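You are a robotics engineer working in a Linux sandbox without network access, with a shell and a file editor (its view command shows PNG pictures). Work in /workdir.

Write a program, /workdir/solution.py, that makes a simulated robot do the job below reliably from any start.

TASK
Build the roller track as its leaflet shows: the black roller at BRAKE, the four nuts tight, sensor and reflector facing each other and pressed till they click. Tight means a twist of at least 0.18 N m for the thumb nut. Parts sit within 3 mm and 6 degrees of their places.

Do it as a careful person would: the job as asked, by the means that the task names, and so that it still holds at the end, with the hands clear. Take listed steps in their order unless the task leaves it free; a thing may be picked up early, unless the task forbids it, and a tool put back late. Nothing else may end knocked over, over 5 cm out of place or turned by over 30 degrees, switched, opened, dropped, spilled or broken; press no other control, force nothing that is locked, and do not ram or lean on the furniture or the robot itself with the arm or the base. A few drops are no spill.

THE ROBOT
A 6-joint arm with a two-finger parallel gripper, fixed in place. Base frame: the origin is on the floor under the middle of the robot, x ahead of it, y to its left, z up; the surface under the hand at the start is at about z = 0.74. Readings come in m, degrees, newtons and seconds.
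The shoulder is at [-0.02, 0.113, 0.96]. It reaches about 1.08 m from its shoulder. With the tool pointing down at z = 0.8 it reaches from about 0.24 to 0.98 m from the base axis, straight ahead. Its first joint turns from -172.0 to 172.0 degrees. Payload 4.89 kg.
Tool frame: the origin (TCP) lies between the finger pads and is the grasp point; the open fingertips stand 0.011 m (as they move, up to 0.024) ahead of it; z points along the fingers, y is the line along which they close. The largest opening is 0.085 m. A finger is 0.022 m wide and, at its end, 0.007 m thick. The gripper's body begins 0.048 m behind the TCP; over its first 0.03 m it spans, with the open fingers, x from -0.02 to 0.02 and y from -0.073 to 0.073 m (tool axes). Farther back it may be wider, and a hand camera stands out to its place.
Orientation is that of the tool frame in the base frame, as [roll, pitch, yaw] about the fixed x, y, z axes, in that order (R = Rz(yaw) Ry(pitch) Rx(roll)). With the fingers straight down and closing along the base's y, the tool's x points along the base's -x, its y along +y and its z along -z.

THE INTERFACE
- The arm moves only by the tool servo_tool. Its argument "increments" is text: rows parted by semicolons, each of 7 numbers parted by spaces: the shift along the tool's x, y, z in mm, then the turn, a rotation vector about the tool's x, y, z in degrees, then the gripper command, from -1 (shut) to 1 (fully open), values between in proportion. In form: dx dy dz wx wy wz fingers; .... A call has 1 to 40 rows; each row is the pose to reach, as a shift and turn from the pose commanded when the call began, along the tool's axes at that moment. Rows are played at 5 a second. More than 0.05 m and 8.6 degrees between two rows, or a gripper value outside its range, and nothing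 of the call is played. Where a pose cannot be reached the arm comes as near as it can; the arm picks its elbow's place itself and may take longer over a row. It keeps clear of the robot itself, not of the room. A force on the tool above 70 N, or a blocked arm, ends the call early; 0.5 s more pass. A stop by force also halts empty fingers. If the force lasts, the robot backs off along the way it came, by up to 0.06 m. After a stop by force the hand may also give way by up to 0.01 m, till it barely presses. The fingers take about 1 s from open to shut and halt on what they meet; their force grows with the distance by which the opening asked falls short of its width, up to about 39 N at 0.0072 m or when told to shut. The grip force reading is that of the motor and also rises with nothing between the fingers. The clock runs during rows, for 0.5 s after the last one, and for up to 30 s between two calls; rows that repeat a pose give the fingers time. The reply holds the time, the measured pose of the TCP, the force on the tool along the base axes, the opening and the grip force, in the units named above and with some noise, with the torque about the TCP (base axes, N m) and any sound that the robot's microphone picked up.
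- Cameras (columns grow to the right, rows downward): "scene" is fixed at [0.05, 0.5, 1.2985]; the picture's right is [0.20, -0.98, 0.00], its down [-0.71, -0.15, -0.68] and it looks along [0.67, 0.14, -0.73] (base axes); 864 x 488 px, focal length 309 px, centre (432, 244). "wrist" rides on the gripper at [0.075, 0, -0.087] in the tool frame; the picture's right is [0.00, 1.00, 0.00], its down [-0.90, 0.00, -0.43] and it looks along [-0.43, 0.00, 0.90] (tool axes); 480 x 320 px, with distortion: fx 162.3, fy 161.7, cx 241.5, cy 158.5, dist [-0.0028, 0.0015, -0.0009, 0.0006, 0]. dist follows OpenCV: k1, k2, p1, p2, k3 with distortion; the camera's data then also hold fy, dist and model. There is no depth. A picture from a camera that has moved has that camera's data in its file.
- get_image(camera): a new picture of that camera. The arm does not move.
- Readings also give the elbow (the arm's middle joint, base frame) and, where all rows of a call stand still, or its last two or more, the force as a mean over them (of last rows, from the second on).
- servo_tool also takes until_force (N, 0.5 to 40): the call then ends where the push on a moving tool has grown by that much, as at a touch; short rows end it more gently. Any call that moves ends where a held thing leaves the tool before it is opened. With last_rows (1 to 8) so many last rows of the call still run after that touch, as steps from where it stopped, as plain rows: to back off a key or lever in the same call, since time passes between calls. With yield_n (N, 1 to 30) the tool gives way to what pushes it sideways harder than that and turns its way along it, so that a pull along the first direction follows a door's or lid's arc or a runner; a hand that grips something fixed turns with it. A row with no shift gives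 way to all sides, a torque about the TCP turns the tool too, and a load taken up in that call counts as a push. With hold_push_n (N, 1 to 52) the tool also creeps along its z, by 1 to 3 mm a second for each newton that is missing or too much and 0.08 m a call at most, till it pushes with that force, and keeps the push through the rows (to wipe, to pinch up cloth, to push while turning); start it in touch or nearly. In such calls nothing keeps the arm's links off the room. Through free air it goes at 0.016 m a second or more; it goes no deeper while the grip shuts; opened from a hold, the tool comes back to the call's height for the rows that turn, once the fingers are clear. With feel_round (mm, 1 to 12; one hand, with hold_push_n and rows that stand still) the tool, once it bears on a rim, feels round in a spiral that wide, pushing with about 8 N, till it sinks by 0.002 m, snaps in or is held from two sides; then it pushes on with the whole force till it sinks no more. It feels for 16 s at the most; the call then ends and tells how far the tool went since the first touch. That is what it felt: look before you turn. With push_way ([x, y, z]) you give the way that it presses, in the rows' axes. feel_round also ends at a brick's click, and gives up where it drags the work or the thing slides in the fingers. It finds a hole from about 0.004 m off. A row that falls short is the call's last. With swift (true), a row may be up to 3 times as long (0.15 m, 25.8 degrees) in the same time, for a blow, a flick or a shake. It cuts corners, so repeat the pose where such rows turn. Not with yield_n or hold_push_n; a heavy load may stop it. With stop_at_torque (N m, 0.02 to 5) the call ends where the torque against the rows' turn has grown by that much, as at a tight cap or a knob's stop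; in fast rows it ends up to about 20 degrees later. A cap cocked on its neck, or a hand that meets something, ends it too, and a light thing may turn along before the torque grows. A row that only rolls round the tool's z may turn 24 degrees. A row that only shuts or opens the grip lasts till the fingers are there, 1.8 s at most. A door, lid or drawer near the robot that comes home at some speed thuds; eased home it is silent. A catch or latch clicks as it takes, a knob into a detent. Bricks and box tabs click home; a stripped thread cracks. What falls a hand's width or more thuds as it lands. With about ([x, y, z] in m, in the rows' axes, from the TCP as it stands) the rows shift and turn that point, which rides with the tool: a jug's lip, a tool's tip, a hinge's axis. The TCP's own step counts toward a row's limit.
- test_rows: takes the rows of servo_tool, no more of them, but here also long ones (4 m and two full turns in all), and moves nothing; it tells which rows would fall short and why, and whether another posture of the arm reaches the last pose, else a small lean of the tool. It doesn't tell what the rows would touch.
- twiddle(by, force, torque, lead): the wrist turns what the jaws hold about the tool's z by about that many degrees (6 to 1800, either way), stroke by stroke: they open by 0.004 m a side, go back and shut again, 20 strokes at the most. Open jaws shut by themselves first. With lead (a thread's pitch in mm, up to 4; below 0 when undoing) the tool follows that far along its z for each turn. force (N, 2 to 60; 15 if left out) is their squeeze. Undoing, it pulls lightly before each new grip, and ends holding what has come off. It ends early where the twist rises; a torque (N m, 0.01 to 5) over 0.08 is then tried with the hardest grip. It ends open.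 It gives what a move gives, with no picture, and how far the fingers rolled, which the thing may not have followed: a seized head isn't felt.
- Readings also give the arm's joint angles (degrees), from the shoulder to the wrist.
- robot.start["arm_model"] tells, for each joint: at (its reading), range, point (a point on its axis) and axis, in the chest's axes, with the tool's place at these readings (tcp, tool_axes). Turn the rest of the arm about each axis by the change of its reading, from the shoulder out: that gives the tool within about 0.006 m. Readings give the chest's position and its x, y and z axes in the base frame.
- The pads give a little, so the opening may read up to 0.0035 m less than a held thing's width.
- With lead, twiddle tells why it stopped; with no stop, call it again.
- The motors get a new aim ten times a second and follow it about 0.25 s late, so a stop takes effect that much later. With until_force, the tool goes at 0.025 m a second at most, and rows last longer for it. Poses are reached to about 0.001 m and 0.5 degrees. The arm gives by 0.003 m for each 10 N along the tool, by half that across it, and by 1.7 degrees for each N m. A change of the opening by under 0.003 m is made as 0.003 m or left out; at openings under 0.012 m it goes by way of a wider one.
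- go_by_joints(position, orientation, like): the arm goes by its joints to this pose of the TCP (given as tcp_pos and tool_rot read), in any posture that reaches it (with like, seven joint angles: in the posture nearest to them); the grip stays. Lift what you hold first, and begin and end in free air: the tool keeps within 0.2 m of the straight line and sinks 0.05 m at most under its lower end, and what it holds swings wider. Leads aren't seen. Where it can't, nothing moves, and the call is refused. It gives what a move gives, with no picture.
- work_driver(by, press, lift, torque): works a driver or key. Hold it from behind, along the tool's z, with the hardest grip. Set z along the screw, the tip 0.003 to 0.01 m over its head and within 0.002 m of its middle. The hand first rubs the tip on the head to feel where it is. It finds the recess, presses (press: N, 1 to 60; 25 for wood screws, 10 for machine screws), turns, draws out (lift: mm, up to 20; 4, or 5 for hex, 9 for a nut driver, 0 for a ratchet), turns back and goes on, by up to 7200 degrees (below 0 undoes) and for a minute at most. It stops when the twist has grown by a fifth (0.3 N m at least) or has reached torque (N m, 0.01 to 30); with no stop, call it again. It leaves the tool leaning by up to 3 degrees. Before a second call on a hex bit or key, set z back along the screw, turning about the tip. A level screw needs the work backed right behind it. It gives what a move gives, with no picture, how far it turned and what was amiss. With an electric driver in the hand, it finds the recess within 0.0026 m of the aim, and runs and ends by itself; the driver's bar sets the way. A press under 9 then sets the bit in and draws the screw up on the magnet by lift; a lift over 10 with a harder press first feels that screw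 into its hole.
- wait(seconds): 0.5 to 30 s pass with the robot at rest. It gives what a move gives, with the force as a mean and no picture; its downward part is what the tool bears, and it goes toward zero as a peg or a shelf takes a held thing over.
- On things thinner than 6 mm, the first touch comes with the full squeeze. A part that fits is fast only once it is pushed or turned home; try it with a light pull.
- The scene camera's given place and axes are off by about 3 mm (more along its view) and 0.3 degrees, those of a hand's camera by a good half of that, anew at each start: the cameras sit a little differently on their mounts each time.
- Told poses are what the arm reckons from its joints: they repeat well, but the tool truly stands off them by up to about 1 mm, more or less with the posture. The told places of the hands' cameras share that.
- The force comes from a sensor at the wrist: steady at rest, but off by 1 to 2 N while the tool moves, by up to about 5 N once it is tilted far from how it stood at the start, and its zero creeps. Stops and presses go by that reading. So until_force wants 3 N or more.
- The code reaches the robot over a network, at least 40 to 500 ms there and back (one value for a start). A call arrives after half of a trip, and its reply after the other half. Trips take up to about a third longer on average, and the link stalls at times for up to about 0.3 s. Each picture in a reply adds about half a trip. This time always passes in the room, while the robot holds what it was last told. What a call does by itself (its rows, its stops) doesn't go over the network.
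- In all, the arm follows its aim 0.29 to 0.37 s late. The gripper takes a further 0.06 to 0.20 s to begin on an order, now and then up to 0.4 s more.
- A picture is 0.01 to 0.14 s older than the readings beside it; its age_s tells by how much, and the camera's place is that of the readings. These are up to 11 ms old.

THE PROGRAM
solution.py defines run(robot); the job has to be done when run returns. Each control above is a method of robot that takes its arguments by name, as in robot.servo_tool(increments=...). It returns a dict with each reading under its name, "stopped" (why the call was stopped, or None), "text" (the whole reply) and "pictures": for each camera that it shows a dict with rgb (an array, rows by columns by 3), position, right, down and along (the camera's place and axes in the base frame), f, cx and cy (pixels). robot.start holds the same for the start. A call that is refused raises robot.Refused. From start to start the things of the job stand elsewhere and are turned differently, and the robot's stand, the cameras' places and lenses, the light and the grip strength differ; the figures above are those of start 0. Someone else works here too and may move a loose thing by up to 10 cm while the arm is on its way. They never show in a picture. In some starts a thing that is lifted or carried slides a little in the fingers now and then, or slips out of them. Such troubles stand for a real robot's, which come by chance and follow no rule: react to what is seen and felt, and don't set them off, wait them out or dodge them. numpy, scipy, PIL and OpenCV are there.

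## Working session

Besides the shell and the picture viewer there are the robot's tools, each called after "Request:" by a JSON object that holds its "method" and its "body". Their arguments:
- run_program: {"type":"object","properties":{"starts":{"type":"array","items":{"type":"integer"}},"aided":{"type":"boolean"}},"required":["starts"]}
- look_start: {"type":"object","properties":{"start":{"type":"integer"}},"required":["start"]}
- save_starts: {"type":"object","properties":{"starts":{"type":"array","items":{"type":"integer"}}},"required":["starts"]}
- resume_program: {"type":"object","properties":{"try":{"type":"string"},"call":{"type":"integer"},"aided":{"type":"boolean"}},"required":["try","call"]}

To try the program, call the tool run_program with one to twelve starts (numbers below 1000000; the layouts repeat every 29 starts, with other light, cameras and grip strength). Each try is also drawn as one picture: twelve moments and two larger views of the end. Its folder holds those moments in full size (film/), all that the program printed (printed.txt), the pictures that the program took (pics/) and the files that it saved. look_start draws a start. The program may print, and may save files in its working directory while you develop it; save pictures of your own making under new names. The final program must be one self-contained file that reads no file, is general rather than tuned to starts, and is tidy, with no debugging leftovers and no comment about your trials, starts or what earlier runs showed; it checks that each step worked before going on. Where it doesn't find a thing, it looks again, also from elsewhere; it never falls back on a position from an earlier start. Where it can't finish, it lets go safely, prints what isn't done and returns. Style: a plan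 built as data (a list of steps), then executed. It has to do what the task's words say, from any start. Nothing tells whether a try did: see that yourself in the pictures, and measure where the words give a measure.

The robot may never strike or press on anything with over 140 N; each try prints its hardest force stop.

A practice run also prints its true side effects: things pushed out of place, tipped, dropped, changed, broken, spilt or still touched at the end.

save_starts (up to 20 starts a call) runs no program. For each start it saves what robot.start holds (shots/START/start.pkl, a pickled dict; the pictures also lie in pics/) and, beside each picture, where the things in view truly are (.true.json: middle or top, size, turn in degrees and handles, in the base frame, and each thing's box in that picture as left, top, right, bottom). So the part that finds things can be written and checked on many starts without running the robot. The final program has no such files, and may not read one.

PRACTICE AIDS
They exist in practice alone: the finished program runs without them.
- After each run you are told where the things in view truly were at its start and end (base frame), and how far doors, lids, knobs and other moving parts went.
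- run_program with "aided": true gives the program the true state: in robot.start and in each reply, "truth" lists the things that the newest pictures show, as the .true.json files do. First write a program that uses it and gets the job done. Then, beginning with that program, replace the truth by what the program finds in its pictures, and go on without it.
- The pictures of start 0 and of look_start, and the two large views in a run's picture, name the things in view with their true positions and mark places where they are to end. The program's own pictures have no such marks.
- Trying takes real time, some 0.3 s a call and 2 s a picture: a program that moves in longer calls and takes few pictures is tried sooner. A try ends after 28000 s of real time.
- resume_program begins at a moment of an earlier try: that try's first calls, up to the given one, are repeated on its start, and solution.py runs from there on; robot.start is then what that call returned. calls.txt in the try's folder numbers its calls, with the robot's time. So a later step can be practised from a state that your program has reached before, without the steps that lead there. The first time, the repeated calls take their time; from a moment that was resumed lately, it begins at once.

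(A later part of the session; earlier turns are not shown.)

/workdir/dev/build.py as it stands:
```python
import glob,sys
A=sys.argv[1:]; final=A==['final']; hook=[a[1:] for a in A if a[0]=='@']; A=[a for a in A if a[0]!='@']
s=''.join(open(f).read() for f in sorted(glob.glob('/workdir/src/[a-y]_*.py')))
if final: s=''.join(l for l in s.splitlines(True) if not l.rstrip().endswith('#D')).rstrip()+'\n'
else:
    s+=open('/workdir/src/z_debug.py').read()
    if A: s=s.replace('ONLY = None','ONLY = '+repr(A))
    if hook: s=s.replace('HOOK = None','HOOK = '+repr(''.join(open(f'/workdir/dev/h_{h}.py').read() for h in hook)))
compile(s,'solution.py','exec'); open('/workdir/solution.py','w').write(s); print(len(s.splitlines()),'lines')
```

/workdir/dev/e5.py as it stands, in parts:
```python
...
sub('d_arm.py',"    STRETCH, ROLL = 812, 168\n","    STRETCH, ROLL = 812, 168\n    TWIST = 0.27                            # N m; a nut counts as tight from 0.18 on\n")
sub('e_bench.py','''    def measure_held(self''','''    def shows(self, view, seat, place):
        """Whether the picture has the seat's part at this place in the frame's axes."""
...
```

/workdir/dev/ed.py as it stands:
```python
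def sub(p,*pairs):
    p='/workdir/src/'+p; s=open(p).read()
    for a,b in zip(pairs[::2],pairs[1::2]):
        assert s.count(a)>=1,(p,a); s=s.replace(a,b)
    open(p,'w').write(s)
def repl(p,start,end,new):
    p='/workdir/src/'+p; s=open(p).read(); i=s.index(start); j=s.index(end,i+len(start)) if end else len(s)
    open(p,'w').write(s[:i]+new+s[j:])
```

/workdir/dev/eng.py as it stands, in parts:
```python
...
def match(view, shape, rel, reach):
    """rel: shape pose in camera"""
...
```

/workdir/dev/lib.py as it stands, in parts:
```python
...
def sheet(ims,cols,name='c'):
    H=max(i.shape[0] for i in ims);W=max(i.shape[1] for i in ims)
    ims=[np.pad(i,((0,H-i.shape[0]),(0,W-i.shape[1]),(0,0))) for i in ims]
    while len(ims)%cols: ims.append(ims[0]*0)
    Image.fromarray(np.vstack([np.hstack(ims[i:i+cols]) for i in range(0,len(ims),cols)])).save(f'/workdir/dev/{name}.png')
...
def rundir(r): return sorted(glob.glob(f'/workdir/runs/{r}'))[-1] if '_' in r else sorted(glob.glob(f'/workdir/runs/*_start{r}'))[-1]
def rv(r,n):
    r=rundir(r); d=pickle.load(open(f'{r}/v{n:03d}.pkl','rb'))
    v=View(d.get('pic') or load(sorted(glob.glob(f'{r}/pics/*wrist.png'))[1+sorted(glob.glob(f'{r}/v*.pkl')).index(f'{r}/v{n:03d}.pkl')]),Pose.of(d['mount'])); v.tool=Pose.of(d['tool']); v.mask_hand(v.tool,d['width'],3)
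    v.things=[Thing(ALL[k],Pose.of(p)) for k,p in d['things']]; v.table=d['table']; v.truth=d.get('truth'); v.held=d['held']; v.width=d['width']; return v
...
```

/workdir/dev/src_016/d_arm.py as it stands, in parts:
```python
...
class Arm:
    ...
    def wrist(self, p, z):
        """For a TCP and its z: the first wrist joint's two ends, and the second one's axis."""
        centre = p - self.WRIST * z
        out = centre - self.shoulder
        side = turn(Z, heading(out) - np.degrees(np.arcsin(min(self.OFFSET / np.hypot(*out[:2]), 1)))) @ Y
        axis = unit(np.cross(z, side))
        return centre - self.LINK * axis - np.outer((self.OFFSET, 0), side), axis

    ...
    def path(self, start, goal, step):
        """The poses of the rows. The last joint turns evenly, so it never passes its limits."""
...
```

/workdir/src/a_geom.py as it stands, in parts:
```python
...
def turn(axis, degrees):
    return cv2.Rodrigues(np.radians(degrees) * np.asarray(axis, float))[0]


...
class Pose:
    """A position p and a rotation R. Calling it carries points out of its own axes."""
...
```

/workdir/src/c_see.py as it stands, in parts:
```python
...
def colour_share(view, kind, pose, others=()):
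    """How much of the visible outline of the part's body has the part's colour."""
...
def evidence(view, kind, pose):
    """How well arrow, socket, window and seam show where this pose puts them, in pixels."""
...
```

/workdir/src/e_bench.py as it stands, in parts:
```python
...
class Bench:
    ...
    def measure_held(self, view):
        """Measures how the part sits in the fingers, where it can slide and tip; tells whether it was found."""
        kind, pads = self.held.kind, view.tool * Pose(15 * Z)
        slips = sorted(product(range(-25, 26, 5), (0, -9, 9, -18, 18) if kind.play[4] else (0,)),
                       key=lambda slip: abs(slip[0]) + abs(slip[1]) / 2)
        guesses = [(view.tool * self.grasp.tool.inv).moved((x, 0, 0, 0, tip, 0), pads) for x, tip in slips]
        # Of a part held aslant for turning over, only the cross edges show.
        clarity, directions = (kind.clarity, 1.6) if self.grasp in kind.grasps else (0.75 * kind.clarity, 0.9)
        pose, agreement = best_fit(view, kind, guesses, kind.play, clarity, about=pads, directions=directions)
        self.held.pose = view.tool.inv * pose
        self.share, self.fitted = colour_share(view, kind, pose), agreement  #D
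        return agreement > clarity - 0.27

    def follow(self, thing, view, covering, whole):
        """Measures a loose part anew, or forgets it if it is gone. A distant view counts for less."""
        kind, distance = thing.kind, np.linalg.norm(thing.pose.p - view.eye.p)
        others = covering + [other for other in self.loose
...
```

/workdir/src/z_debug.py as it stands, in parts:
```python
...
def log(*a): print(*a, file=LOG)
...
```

Request:
{"method": "run_program", "body": {"starts": [26,27,0,1,2,3], "aided": true}}

```text
start 26: the program ran to its end; ended at 1604 s after 469 calls; force stops 0; side effects: none; picture: runs/023_start26/film.png
truly, at the start (base frame, m): track frame middle [0.652, 0.528, 0.784], turned -45.0 degrees; black brake roller middle [0.429, 0.834, 0.761], turned -24.0 degrees; blue roller middle [0.32, 0.883, 0.761], turned -24.0 degrees; blue roller middle [0.374, 0.858, 0.761], turned -24.0 degrees; blue roller middle [0.483, 0.809, 0.761], turned -24.0 degrees; blue roller middle [0.82, 0.373, 0.761], turned -47.0 degrees; blue roller middle [0.861, 0.329, 0.761], turned -47.0 degrees; blue roller middle [0.901, 0.285, 0.761], turned -47.0 degrees; guide rail middle [0.529, 0.3, 0.748], turned -48.0 degrees; guide rail middle [0.507, 0.45, 0.748], turned -46.0 degrees; end stop middle [0.967, 0.175, 0.758], turned -106.0 degrees; thumb nut middle [0.297, 0.617, 0.747], turned 27.0 degrees; thumb nut middle [0.721, 0.15, 0.747], turned 42.0 degrees; thumb nut middle [0.395, 0.492, 0.747], turned -160.0 degrees; thumb nut middle [0.726, 0.289, 0.747], turned 26.0 degrees; light sensor middle [0.65, 0.296, 0.751], turned -117.0 degrees
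truly, at the end (base frame, m): track frame middle [0.651, 0.527, 0.784], turned -45.0 degrees; black brake roller middle [0.548, 0.631, 0.787], turned -46.0 degrees; blue roller middle [0.744, 0.436, 0.787], turned -45.0 degrees; blue roller middle [0.711, 0.468, 0.787], turned -45.0 degrees; blue roller middle [0.647, 0.534, 0.787], turned -45.0 degrees; blue roller middle [0.582, 0.599, 0.787], turned -45.0 degrees; blue roller middle [0.614, 0.566, 0.787], turned -45.0 degrees; blue roller middle [0.678, 0.5, 0.787], turned -45.0 degrees; guide rail middle [0.604, 0.49, 0.808], turned -45.0 degrees; guide rail middle [0.688, 0.575, 0.808], turned -46.0 degrees; end stop middle [0.77, 0.408, 0.802], turned -45.0 degrees; thumb nut middle [0.684, 0.409, 0.823], turned -22.0 degrees; thumb nut middle [0.769, 0.493, 0.823], turned 39.0 degrees; thumb nut middle [0.522, 0.572, 0.823], turned -171.0 degrees; thumb nut middle [0.608, 0.657, 0.823], turned 39.0 degrees; light sensor middle [0.635, 0.425, 0.822], turned -45.0 degrees
The roller track is built.

start 27: the program ran to its end; ended at 1740 s after 521 calls; force stops 0; side effects: none; picture: runs/023_start27/film.png
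truly, at the start (base frame, m): track frame middle [0.582, 0.665, 0.784], turned -48.0 degrees; black brake roller middle [0.305, 0.845, 0.761], turned -83.0 degrees; blue roller middle [0.29, 0.964, 0.761], turned -83.0 degrees; blue roller middle [0.297, 0.905, 0.761], turned -83.0 degrees; blue roller middle [0.312, 0.786, 0.761], turned -83.0 degrees; blue roller middle [0.807, 0.497, 0.761], turned -47.0 degrees; blue roller middle [0.849, 0.454, 0.761], turned -47.0 degrees; blue roller middle [0.89, 0.41, 0.761], turned -47.0 degrees; guide rail middle [0.373, 0.529, 0.748], turned -36.0 degrees; guide rail middle [0.522, 0.464, 0.748], turned -45.0 degrees; end stop middle [0.521, 0.374, 0.758], turned -99.0 degrees; thumb nut middle [0.225, 0.713, 0.747], turned -173.0 degrees; thumb nut middle [0.65, 0.259, 0.747], turned -2.0 degrees; thumb nut middle [0.372, 0.637, 0.747], turned 19.0 degrees; light sensor middle [0.704, 0.442, 0.751], turned 50.0 degrees; reflector middle [0.747, 0.331, 0.75], turned 161.0 degrees
truly, at the end (base frame, m): track frame middle [0.565, 0.642, 0.784], turned -48.0 degrees; black brake roller middle [0.467, 0.75, 0.787], turned -48.0 degrees; blue roller middle [0.559, 0.648, 0.787], turned -48.0 degrees; blue roller middle [0.59, 0.614, 0.787], turned -48.0 degrees; blue roller middle [0.528, 0.682, 0.787], turned -48.0 degrees; blue roller middle [0.498, 0.716, 0.787], turned -48.0 degrees; blue roller middle [0.652, 0.545, 0.787], turned -48.0 degrees; blue roller middle [0.621, 0.58, 0.787], turned -48.0 degrees; guide rail middle [0.514, 0.608, 0.808], turned -48.0 degrees; guide rail middle [0.604, 0.688, 0.808], turned -48.0 degrees; end stop middle [0.677, 0.518, 0.802], turned -48.0 degrees; thumb nut middle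 [0.527, 0.774, 0.823], turned 155.0 degrees; thumb nut middle [0.592, 0.523, 0.823], turned 9.0 degrees; thumb nut middle [0.438, 0.693, 0.823], turned 10.0 degrees; thumb nut middle [0.681, 0.603, 0.823], turned -147.0 degrees; light sensor middle [0.543, 0.541, 0.822], turned -48.0 degrees
lay in the black roller at BRAKE: stopped in row 8: the held thing left the tool
put on the sensor: stopped in row 29: the held thing left the tool; the commande
The roller track is built.

start 0: the program ran to its end; ended at 1521 s after 468 calls; force stops 0; side effects: none; picture: runs/023_start0/film.png
truly, at the start (base frame, m): track frame middle [0.537, 0.594, 0.784], turned -45.0 degrees; black brake roller middle [0.337, 0.845, 0.761], turned -32.0 degrees; blue roller middle [0.235, 0.909, 0.761], turned -32.0 degrees; blue roller middle [0.286, 0.877, 0.761], turned -32.0 degrees; blue roller middle [0.388, 0.813, 0.761], turned -32.0 degrees; blue roller middle [0.722, 0.424, 0.761], turned -40.0 degrees; blue roller middle [0.769, 0.386, 0.761], turned -40.0 degrees; blue roller middle [0.815, 0.347, 0.761], turned -40.0 degrees; guide rail middle [0.375, 0.417, 0.748], turned -43.0 degrees; guide rail middle [0.456, 0.478, 0.748], turned -42.0 degrees; end stop middle [0.603, 0.167, 0.758], turned -47.0 degrees; thumb nut middle [0.179, 0.547, 0.747], turned -147.0 degrees; thumb nut middle [0.631, 0.126, 0.747], turned 108.0 degrees; thumb nut middle [0.31, 0.631, 0.747], turned -115.0 degrees; thumb nut middle [0.735, 0.276, 0.747], turned 18.0 degrees; light sensor middle [0.584, 0.337, 0.751], turned -131.0 degrees
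truly, at the end (base frame, m): track frame middle [0.536, 0.594, 0.784], turned -46.0 degrees; black brake roller middle [0.435, 0.698, 0.787], turned -45.0 degrees; blue roller middle [0.626, 0.5, 0.787], turned -46.0 degrees; blue roller middle [0.595, 0.534, 0.787], turned -46.0 degrees; blue roller middle [0.499, 0.632, 0.787], turned -45.0 degrees; blue roller middle [0.467, 0.665, 0.787], turned -46.0 degrees; blue roller middle [0.563, 0.566, 0.787], turned -45.0 degrees; blue roller middle [0.532, 0.6, 0.787], turned -45.0 degrees; guide rail middle [0.489, 0.558, 0.808], turned -46.0 degrees; guide rail middle [0.574, 0.641, 0.808], turned -46.0 degrees; end stop middle [0.654, 0.473, 0.802], turned -46.0 degrees; thumb nut middle [0.569, 0.475, 0.823], turned 164.0 degrees; thumb nut middle [0.654, 0.559, 0.823], turned 123.0 degrees; thumb nut middle [0.407, 0.639, 0.823], turned -132.0 degrees; thumb nut middle [0.493, 0.724, 0.823], turned 37.0 degrees; light sensor middle [0.519, 0.491, 0.822], turned -45.0 degrees
The roller track is built.

start 1: the program ran to its end; ended at 1638 s after 519 calls; force stops 0; side effects: none; picture: runs/023_start1/film.png
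truly, at the start (base frame, m): track frame middle [0.576, 0.683, 0.784], turned -47.0 degrees; black brake roller middle [0.268, 0.886, 0.761], turned -7.0 degrees; blue roller middle [0.149, 0.9, 0.761], turned -7.0 degrees; blue roller middle [0.209, 0.893, 0.761], turned -7.0 degrees; blue roller middle [0.328, 0.879, 0.761], turned -7.0 degrees; blue roller middle [0.813, 0.538, 0.761], turned -42.0 degrees; blue roller middle [0.857, 0.498, 0.761], turned -42.0 degrees; blue roller middle [0.902, 0.458, 0.761], turned -42.0 degrees; guide rail middle [0.4, 0.513, 0.748], turned -44.0 degrees; guide rail middle [0.464, 0.542, 0.748], turned 128.0 degrees; end stop middle [0.524, 0.356, 0.758], turned -66.0 degrees; thumb nut middle [0.28, 0.705, 0.747], turned -65.0 degrees; thumb nut middle [0.644, 0.349, 0.747], turned -66.0 degrees; thumb nut middle [0.244, 0.646, 0.747], turned 127.0 degrees; thumb nut middle [0.77, 0.354, 0.747], turned 84.0 degrees; light sensor middle [0.694, 0.396, 0.751], turned 25.0 degrees
truly, at the end (base frame, m): track frame middle [0.553, 0.651, 0.784], turned -47.0 degrees; black brake roller middle [0.453, 0.756, 0.787], turned -47.0 degrees; blue roller middle [0.642, 0.556, 0.787], turned -47.0 degrees; blue roller middle [0.578, 0.623, 0.787], turned -46.0 degrees; blue roller middle [0.547, 0.656, 0.787], turned -47.0 degrees; blue roller middle [0.484, 0.724, 0.787], turned -47.0 degrees; blue roller middle [0.515, 0.69, 0.787], turned -46.0 degrees; blue roller middle [0.609, 0.589, 0.787], turned -47.0 degrees; guide rail middle [0.504, 0.615, 0.808], turned -47.0 degrees; guide rail middle [0.591, 0.697, 0.808], turned 133.0 degrees; end stop middle [0.668, 0.528, 0.802], turned -47.0 degrees; thumb nut middle [0.425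, 0.699, 0.823], turned -83.0 degrees; thumb nut middle [0.512, 0.781, 0.823], turned -44.0 degrees; thumb nut middle [0.583, 0.532, 0.823], turned 78.0 degrees; thumb nut middle [0.67, 0.614, 0.823], turned 96.0 degrees; light sensor middle [0.534, 0.549, 0.822], turned -46.0 degrees
The roller track is built.

start 2: the program ran to its end; ended at 1704 s after 519 calls; force stops 0; side effects: none; picture: runs/023_start2/film.png
truly, at the start (base frame, m): track frame middle [0.659, 0.539, 0.784], turned 135.0 degrees; black brake roller middle [0.42, 0.749, 0.761], turned -38.0 degrees; blue roller middle [0.325, 0.823, 0.761], turned -38.0 degrees; blue roller middle [0.373, 0.786, 0.761], turned -38.0 degrees; blue roller middle [0.467, 0.712, 0.761], turned -38.0 degrees; blue roller middle [0.838, 0.332, 0.761], turned -35.0 degrees; blue roller middle [0.887, 0.297, 0.761], turned -35.0 degrees; blue roller middle [0.936, 0.263, 0.761], turned -35.0 degrees; guide rail middle [0.484, 0.366, 0.748], turned -43.0 degrees; guide rail middle [0.521, 0.461, 0.748], turned -47.0 degrees; end stop middle [0.744, 0.252, 0.758], turned 103.0 degrees; thumb nut middle [0.271, 0.514, 0.747], turned -89.0 degrees; thumb nut middle [0.697, 0.135, 0.747], turned 27.0 degrees; thumb nut middle [0.333, 0.564, 0.747], turned -11.0 degrees; thumb nut middle [0.925, 0.149, 0.747], turned 7.0 degrees; light sensor middle [0.655, 0.283, 0.751], turned -104.0 degrees
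truly, at the end (base frame, m): track frame middle [0.658, 0.539, 0.784], turned 135.0 degrees; black brake roller middle [0.761, 0.436, 0.787], turned -45.0 degrees; blue roller middle [0.6, 0.599, 0.787], turned -45.0 degrees; blue roller middle [0.697, 0.502, 0.787], turned -45.0 degrees; blue roller middle [0.665, 0.534, 0.787], turned -45.0 degrees; blue roller middle [0.729, 0.469, 0.787], turned -45.0 degrees; blue roller middle [0.632, 0.567, 0.787], turned -45.0 degrees; blue roller middle [0.566, 0.631, 0.787], turned -45.0 degrees; guide rail middle [0.706, 0.576, 0.808], turned -46.0 degrees; guide rail middle [0.622, 0.491, 0.808], turned -45.0 degrees; end stop middle [0.54, 0.659, 0.802], turned 134.0 degrees; thumb nut middle [0.787, 0.494, 0.823], turned -134.0 degrees; thumb nut middle [0.625, 0.657, 0.823], turned 50.0 degrees; thumb nut middle [0.702, 0.409, 0.823], turned -48.0 degrees; thumb nut middle [0.54, 0.573, 0.823], turned 18.0 degrees; light sensor middle [0.675, 0.641, 0.822], turned 135.0 degrees
put on the sensor: stopped in row 9: the held thing left the tool; the commanded
The roller track is built.

start 3: the program ran to its end; ended at 1654 s after 512 calls; force stops 0; side effects: none; picture: runs/023_start3/film.png
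truly, at the start (base frame, m): track frame middle [0.604, 0.46, 0.784], turned 129.0 degrees; black brake roller middle [0.385, 0.729, 0.761], turned -40.0 degrees; blue roller middle [0.292, 0.806, 0.761], turned -40.0 degrees; blue roller middle [0.338, 0.768, 0.761], turned -40.0 degrees; blue roller middle [0.431, 0.691, 0.761], turned -40.0 degrees; blue roller middle [0.8, 0.312, 0.761], turned -49.0 degrees; blue roller middle [0.839, 0.267, 0.761], turned -49.0 degrees; blue roller middle [0.878, 0.221, 0.761], turned -49.0 degrees; guide rail middle [0.475, 0.323, 0.748], turned -44.0 degrees; guide rail middle [0.491, 0.357, 0.748], turned -46.0 degrees; end stop middle [0.985, 0.136, 0.758], turned 76.0 degrees; thumb nut middle [0.252, 0.534, 0.747], turned 144.0 degrees; thumb nut middle [0.717, 0.042, 0.747], turned 135.0 degrees; thumb nut middle [0.324, 0.54, 0.747], turned 142.0 degrees; thumb nut middle [0.679, 0.105, 0.747], turned -152.0 degrees; light sensor middle [0.643, 0.184, 0.751], turned 91.0 degrees
truly, at the end (base frame, m): track frame middle [0.604, 0.46, 0.784], turned 129.0 degrees; black brake roller middle [0.697, 0.346, 0.787], turned -51.0 degrees; blue roller middle [0.523, 0.561, 0.787], turned -51.0 degrees; blue roller middle [0.552, 0.525, 0.787], turned 129.0 degrees; blue roller middle [0.638, 0.419, 0.787], turned -51.0 degrees; blue roller middle [0.667, 0.383, 0.787], turned -51.0 degrees; blue roller middle [0.609, 0.454, 0.787], turned -51.0 degrees; blue roller middle [0.58, 0.49, 0.787], turned -51.0 degrees; guide rail middle [0.655, 0.491, 0.808], turned -51.0 degrees; guide rail middle [0.562, 0.416, 0.808], turned -51.0 degrees; end stop middle [0.499, 0.59, 0.802], turned 129.0 degrees; thumb nut middle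 [0.635, 0.326, 0.823], turned 91.0 degrees; thumb nut middle [0.49, 0.505, 0.823], turned 160.0 degrees; thumb nut middle [0.728, 0.402, 0.823], turned 87.0 degrees; thumb nut middle [0.583, 0.581, 0.823], turned -116.0 degrees; light sensor middle [0.631, 0.56, 0.822], turned 129.0 degrees
lay in the blue roller 5: stopped in row 6: the held thing left the tool; the co
put on the reflector: stopped in row 8: the held thing left the tool; the comman
put on the sensor: stopped in row 6: the held thing left the tool; the commanded
The roller track is built.
```

```bash
cd /workdir/dev; ls ../runs/023_start3/film; python3 - <<'E'
from PIL import Image
im=Image.open('/workdir/runs/023_start3/film.png'); print(im.size)
w,h=im.size
im.crop((0,int(h*0.52),w,h)).save('c.png')
E
```

```text
00_0s.png
01_46s.png
02_89s.png
03_132s.png
04_194s.png
05_271s.png
06_379s.png
07_639s.png
08_989s.png
09_1207s.png
10_1425s.png
11_1654s.png
(1280, 1000)
```

View /workdir/dev/c.png

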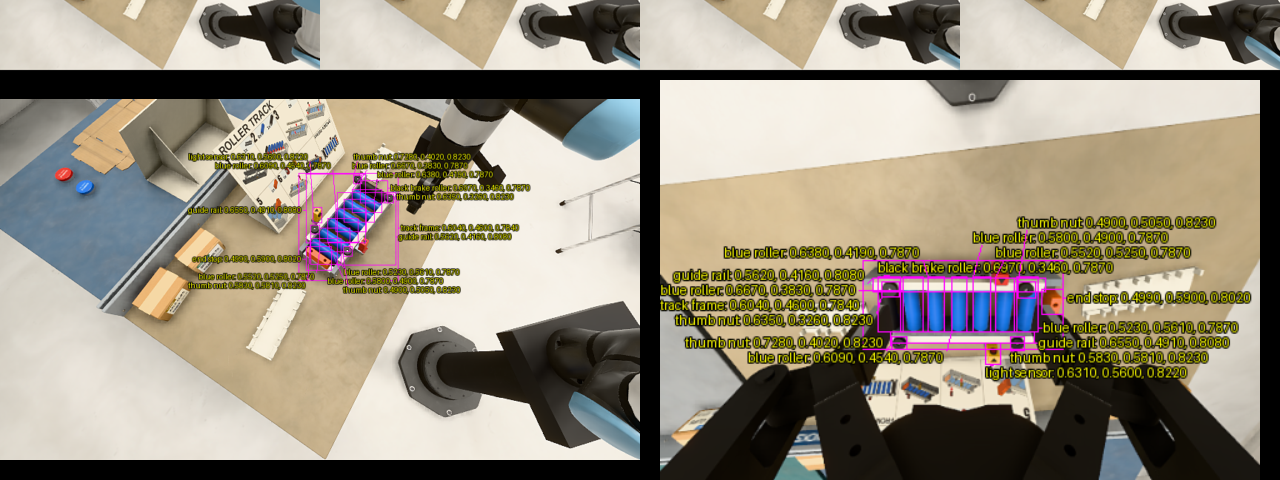

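```bash
cd /workdir/dev; cat > fin.py <<'E'
# close-ups of the last pictures of runs: sensor and reflector
from lib import *
ims=[]
for a in sys.argv[1:]:
  for r in sorted(glob.glob('/workdir/runs/'+a+'*')):
    fs=sorted(glob.glob(r+'/pics/*wrist.png'))
    im=np.array(Image.open(fs[-1]).convert('RGB'))[20:230,120:360]
    im=cv2.resize(im,None,fx=2,fy=2,interpolation=cv2.INTER_CUBIC); cv2.putText(im,os.path.basename(r),(4,16),0,.55,(255,0,255),1); ims.append(im)
sheet(ims,3)
E
rm -f c.png; python3 fin.py 023
```

```text
(no output)
```

View /workdir/dev/c.png

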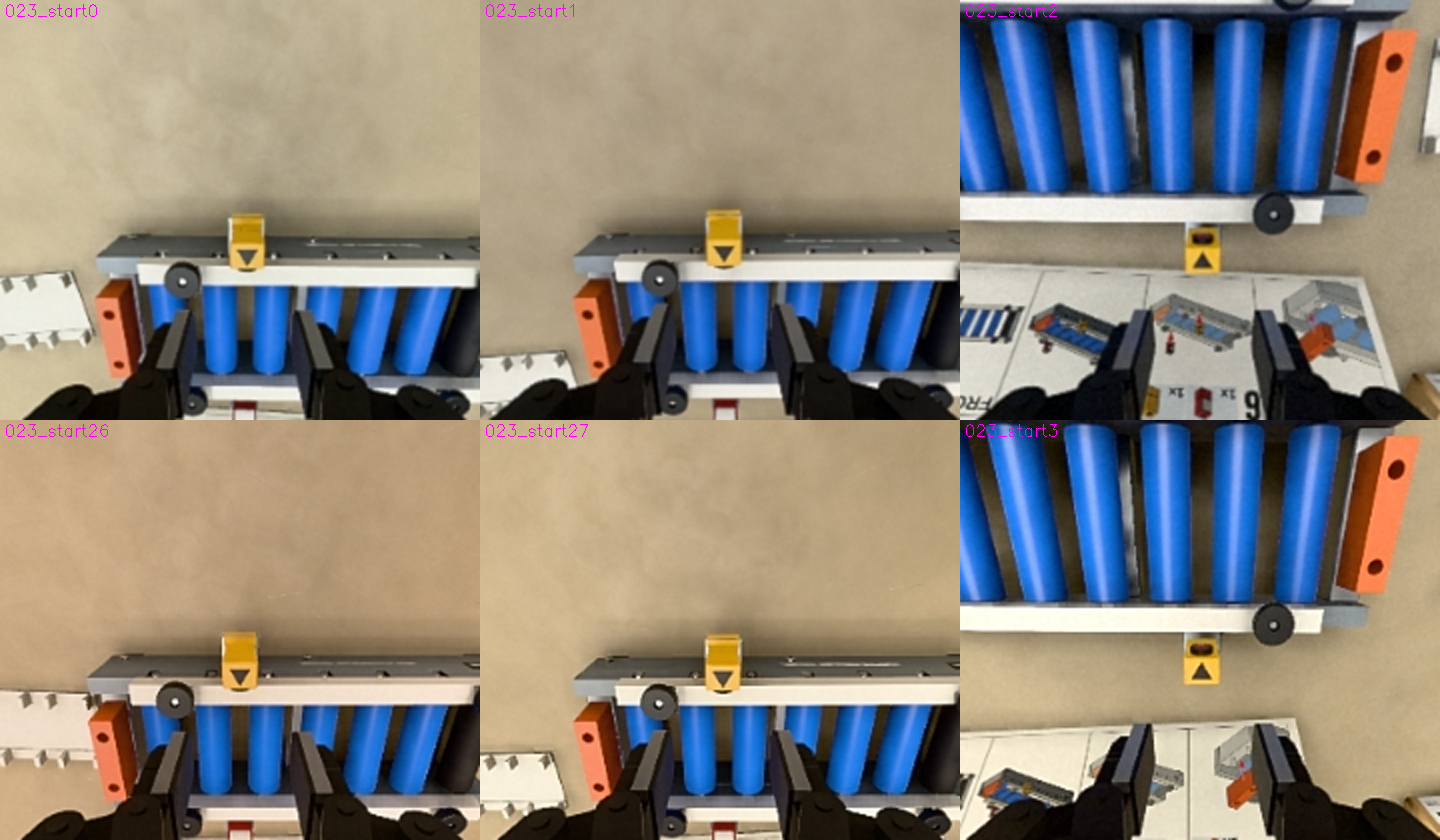

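```bash
cd /workdir/dev; cat > slips.py <<'E'
import sys,glob,re
for d in sorted(glob.glob('/workdir/runs/0[12]*')):
    try: L=open(d+'/log.txt').read().split('\n')
    except: continue
    step=''
    for i,l in enumerate(L):
        if l.startswith('=='): step=l[3:]
        if 'left the tool' in l and l.lstrip().startswith('#'):
            prev=[x for x in L[:i] if x.lstrip().startswith('#') and ' p [' in x][-1]
            ctx=[x.strip() for x in L[:i] if re.match(r' (take|insert|put_down)',x)][-1]
            g=lambda x:re.search(r'p \[(.*?)\]',x).group(1)
            print(d[-11:],step[-16:],l.split()[0],ctx[:8],'from',g(prev),'at',g(l),re.search(r'row \d+',l).group(0),'thud' if 'thud' in l else '')
E
python3 slips.py | cut -c1-170
```

```text
/010_start2 mount reflector #429 put_down from 32.34 239.99 93.56 at 40.77 240.27 163.46 row 6 thud
/010_start2 mount reflector #448 put_down from 73.74 287.02 67.46 at 64.73 277.63 164.06 row 6 thud
/010_start3 nt blue roller 3 #78 take from -297.67 -60.88 32.77 at -298.13 -61.28 76.07 row 7 
014_start11 on the reflector #35 take from 330.11 -92.44 28.84 at 308.52 -90.93 69.94 row 8 
015_start13 he blue roller 6 #129 take from -460.81 11.04 32.15 at -459.62 8.91 75.45 row 7 
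015_start13 on the reflector #338 take from 307.08 -152.47 29.05 at 311.73 -173.16 68.85 row 7 
015_start14 he blue roller 1 #44 take from 240.84 2.96 32.77 at 241.01 2.69 79.47 row 7 
015_start14 he blue roller 5 #126 take from -362.69 -48.73 37.77 at -366.53 -47.84 82.37 row 7 
016_start18 he blue roller 5 #117 take from -391.87 76.16 34.98 at -388.86 75.25 79.08 row 7 
022_start23  on guide rail 1 #155 take from 12.45 -136.38 26.55 at 13.08 -136.02 59.65 row 5 
022_start23 on the reflector #482 insert r from -38.52 -180.05 95.45 at -16.84 -150.23 164.05 row 6 thud
022_start27  on guide rail 1 #160 take from 78.20 -152.45 26.31 at 78.34 -152.44 62.81 row 6 
/023_start2 ut on the sensor #443 insert s from -1.34 220.48 94.49 at 43.10 88.31 163.59 row 9 thud
023_start27  roller at BRAKE #35 take from -325.15 -57.53 35.03 at -325.04 -56.95 83.63 row 8 
023_start27 ut on the sensor #449 put_down from 241.87 -30.18 77.63 at -6.98 -191.63 62.33 row 29 
/023_start3 he blue roller 5 #120 insert b from 413.08 14.08 85.91 at 334.97 10.48 163.51 row 6 thud
/023_start3 on the reflector #373 take from -288.86 71.63 45.11 at -288.45 72.46 95.21 row 8 
/023_start3 ut on the sensor #441 put_down from -239.20 143.43 76.91 at -198.04 153.53 163.61 row 6 thud
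```

```bash
cd /workdir/dev; cat > t31.py <<'E'
from lib import *
import re
for r in [os.path.basename(r) for a in sys.argv[1:] for r in sorted(glob.glob('/workdir/runs/'+a+'*'))]:
    L=open(rundir(r)+'/log.txt').read().split('\n'); out=[]
    for i,l in enumerate(L):
        if not l.startswith('  held'): continue
        n=int([x for x in L[max(i-4,0):i] if 'picture' in x][-1].split()[0][1:]); v=rv(r,n)
        if not v.held: continue
        t=v.things[-1]
        if not t.kind.faces: continue
        h=v.tool.inv*t.pose; g=min(t.kind.grasps+t.kind.turning,key=lambda g:np.abs((g.tool*h).six).max())
        if g not in t.kind.grasps: continue
        e=[evidence(v,t.kind,t.pose*Pose(R=turn(a,180))) for a in (0*Z,Z,X,Y)]
        out.append(f'{t.kind.name[:3]}#{n} {np.round(e[0]-np.array(e[1:])).astype(int)}')
    print(r,*out)
E
python3 t31.py 023 022_start2[3-5] 016
```

```text
023_start0 ref#380 [407 248 405] ref#382 [696 506 576] sen#439 [488 337 275] sen#441 [202 183 138]
023_start1 ref#408 [715 525 640] ref#410 [741 543 610] sen#491 [476 351 294] sen#493 [400 311 261]
023_start2 ref#380 [553 454 311] ref#382 [526 400 262] sen#442 [664 558 621] sen#489 [547 452 524] sen#491 [630 513 569]
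023_start26 ref#382 [565 340 491] ref#384 [779 540 637] sen#442 [485 364 287] sen#444 [459 301 235]
023_start27 ref#406 [362 220 380] ref#408 [576 423 497] sen#491 [414 374 306] sen#493 [369 280 225]
023_start3 ref#400 [588 460 311] ref#402 [503 344 205] sen#483 [524 428 485] sen#485 [590 485 532]
022_start23 ref#481 [588 327 456] ref#509 [587 392 517] ref#511 [785 558 624] sen#593 [490 353 290] sen#595 [280 199 152]
022_start24 ref#441 [339 141 305] ref#443 [814 542 620] sen#521 [491 346 264] sen#523 [251 181 129] sen#525 [221 141  87]
022_start25 ref#397 [627 353 487] ref#399 [840 587 664] sen#462 [503 374 299] sen#464 [462 300 245]
016_start18 ref#397 [422 267 430] ref#399 [873 642 730] sen#457 [532 385 318] sen#459 [326 266 215]
016_start19 ref#369 [748 533 664] ref#371 [788 565 642] sen#430 [364 285 222] sen#432 [450 279 218]
016_start20 ref#360 [538 393 238] ref#362 [683 433 290] sen#422 [487 379 311] sen#424 [292 196 148]
016_start21 ref#346 [674 598 715] ref#348 [699 582 653] sen#408 [509 387 324] sen#410 [383 296 248]
016_start22 ref#379 [487 387 549] ref#381 [726 566 659] sen#460 [452 360 298] sen#462 [357 297 240]
016_start23
```

```bash
cd /workdir/dev; python3 - <<'E'
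from ed import *
sub('e_bench.py','''        self.share, self.fitted = colour_share(view, kind, pose), agreement  #D
''','''        self.share, self.fitted = colour_share(view, kind, pose), agreement  #D
        if kind.faces and self.grasp in kind.grasps:
            meant, *flipped = [evidence(view, kind, pose * Pose(R=turn(axis, 180))) for axis in (0 * Z, X, Y, Z)]
            if meant < max(flipped):
                return False
''')
E
python3 build.py
```

```text
1529 lines
```

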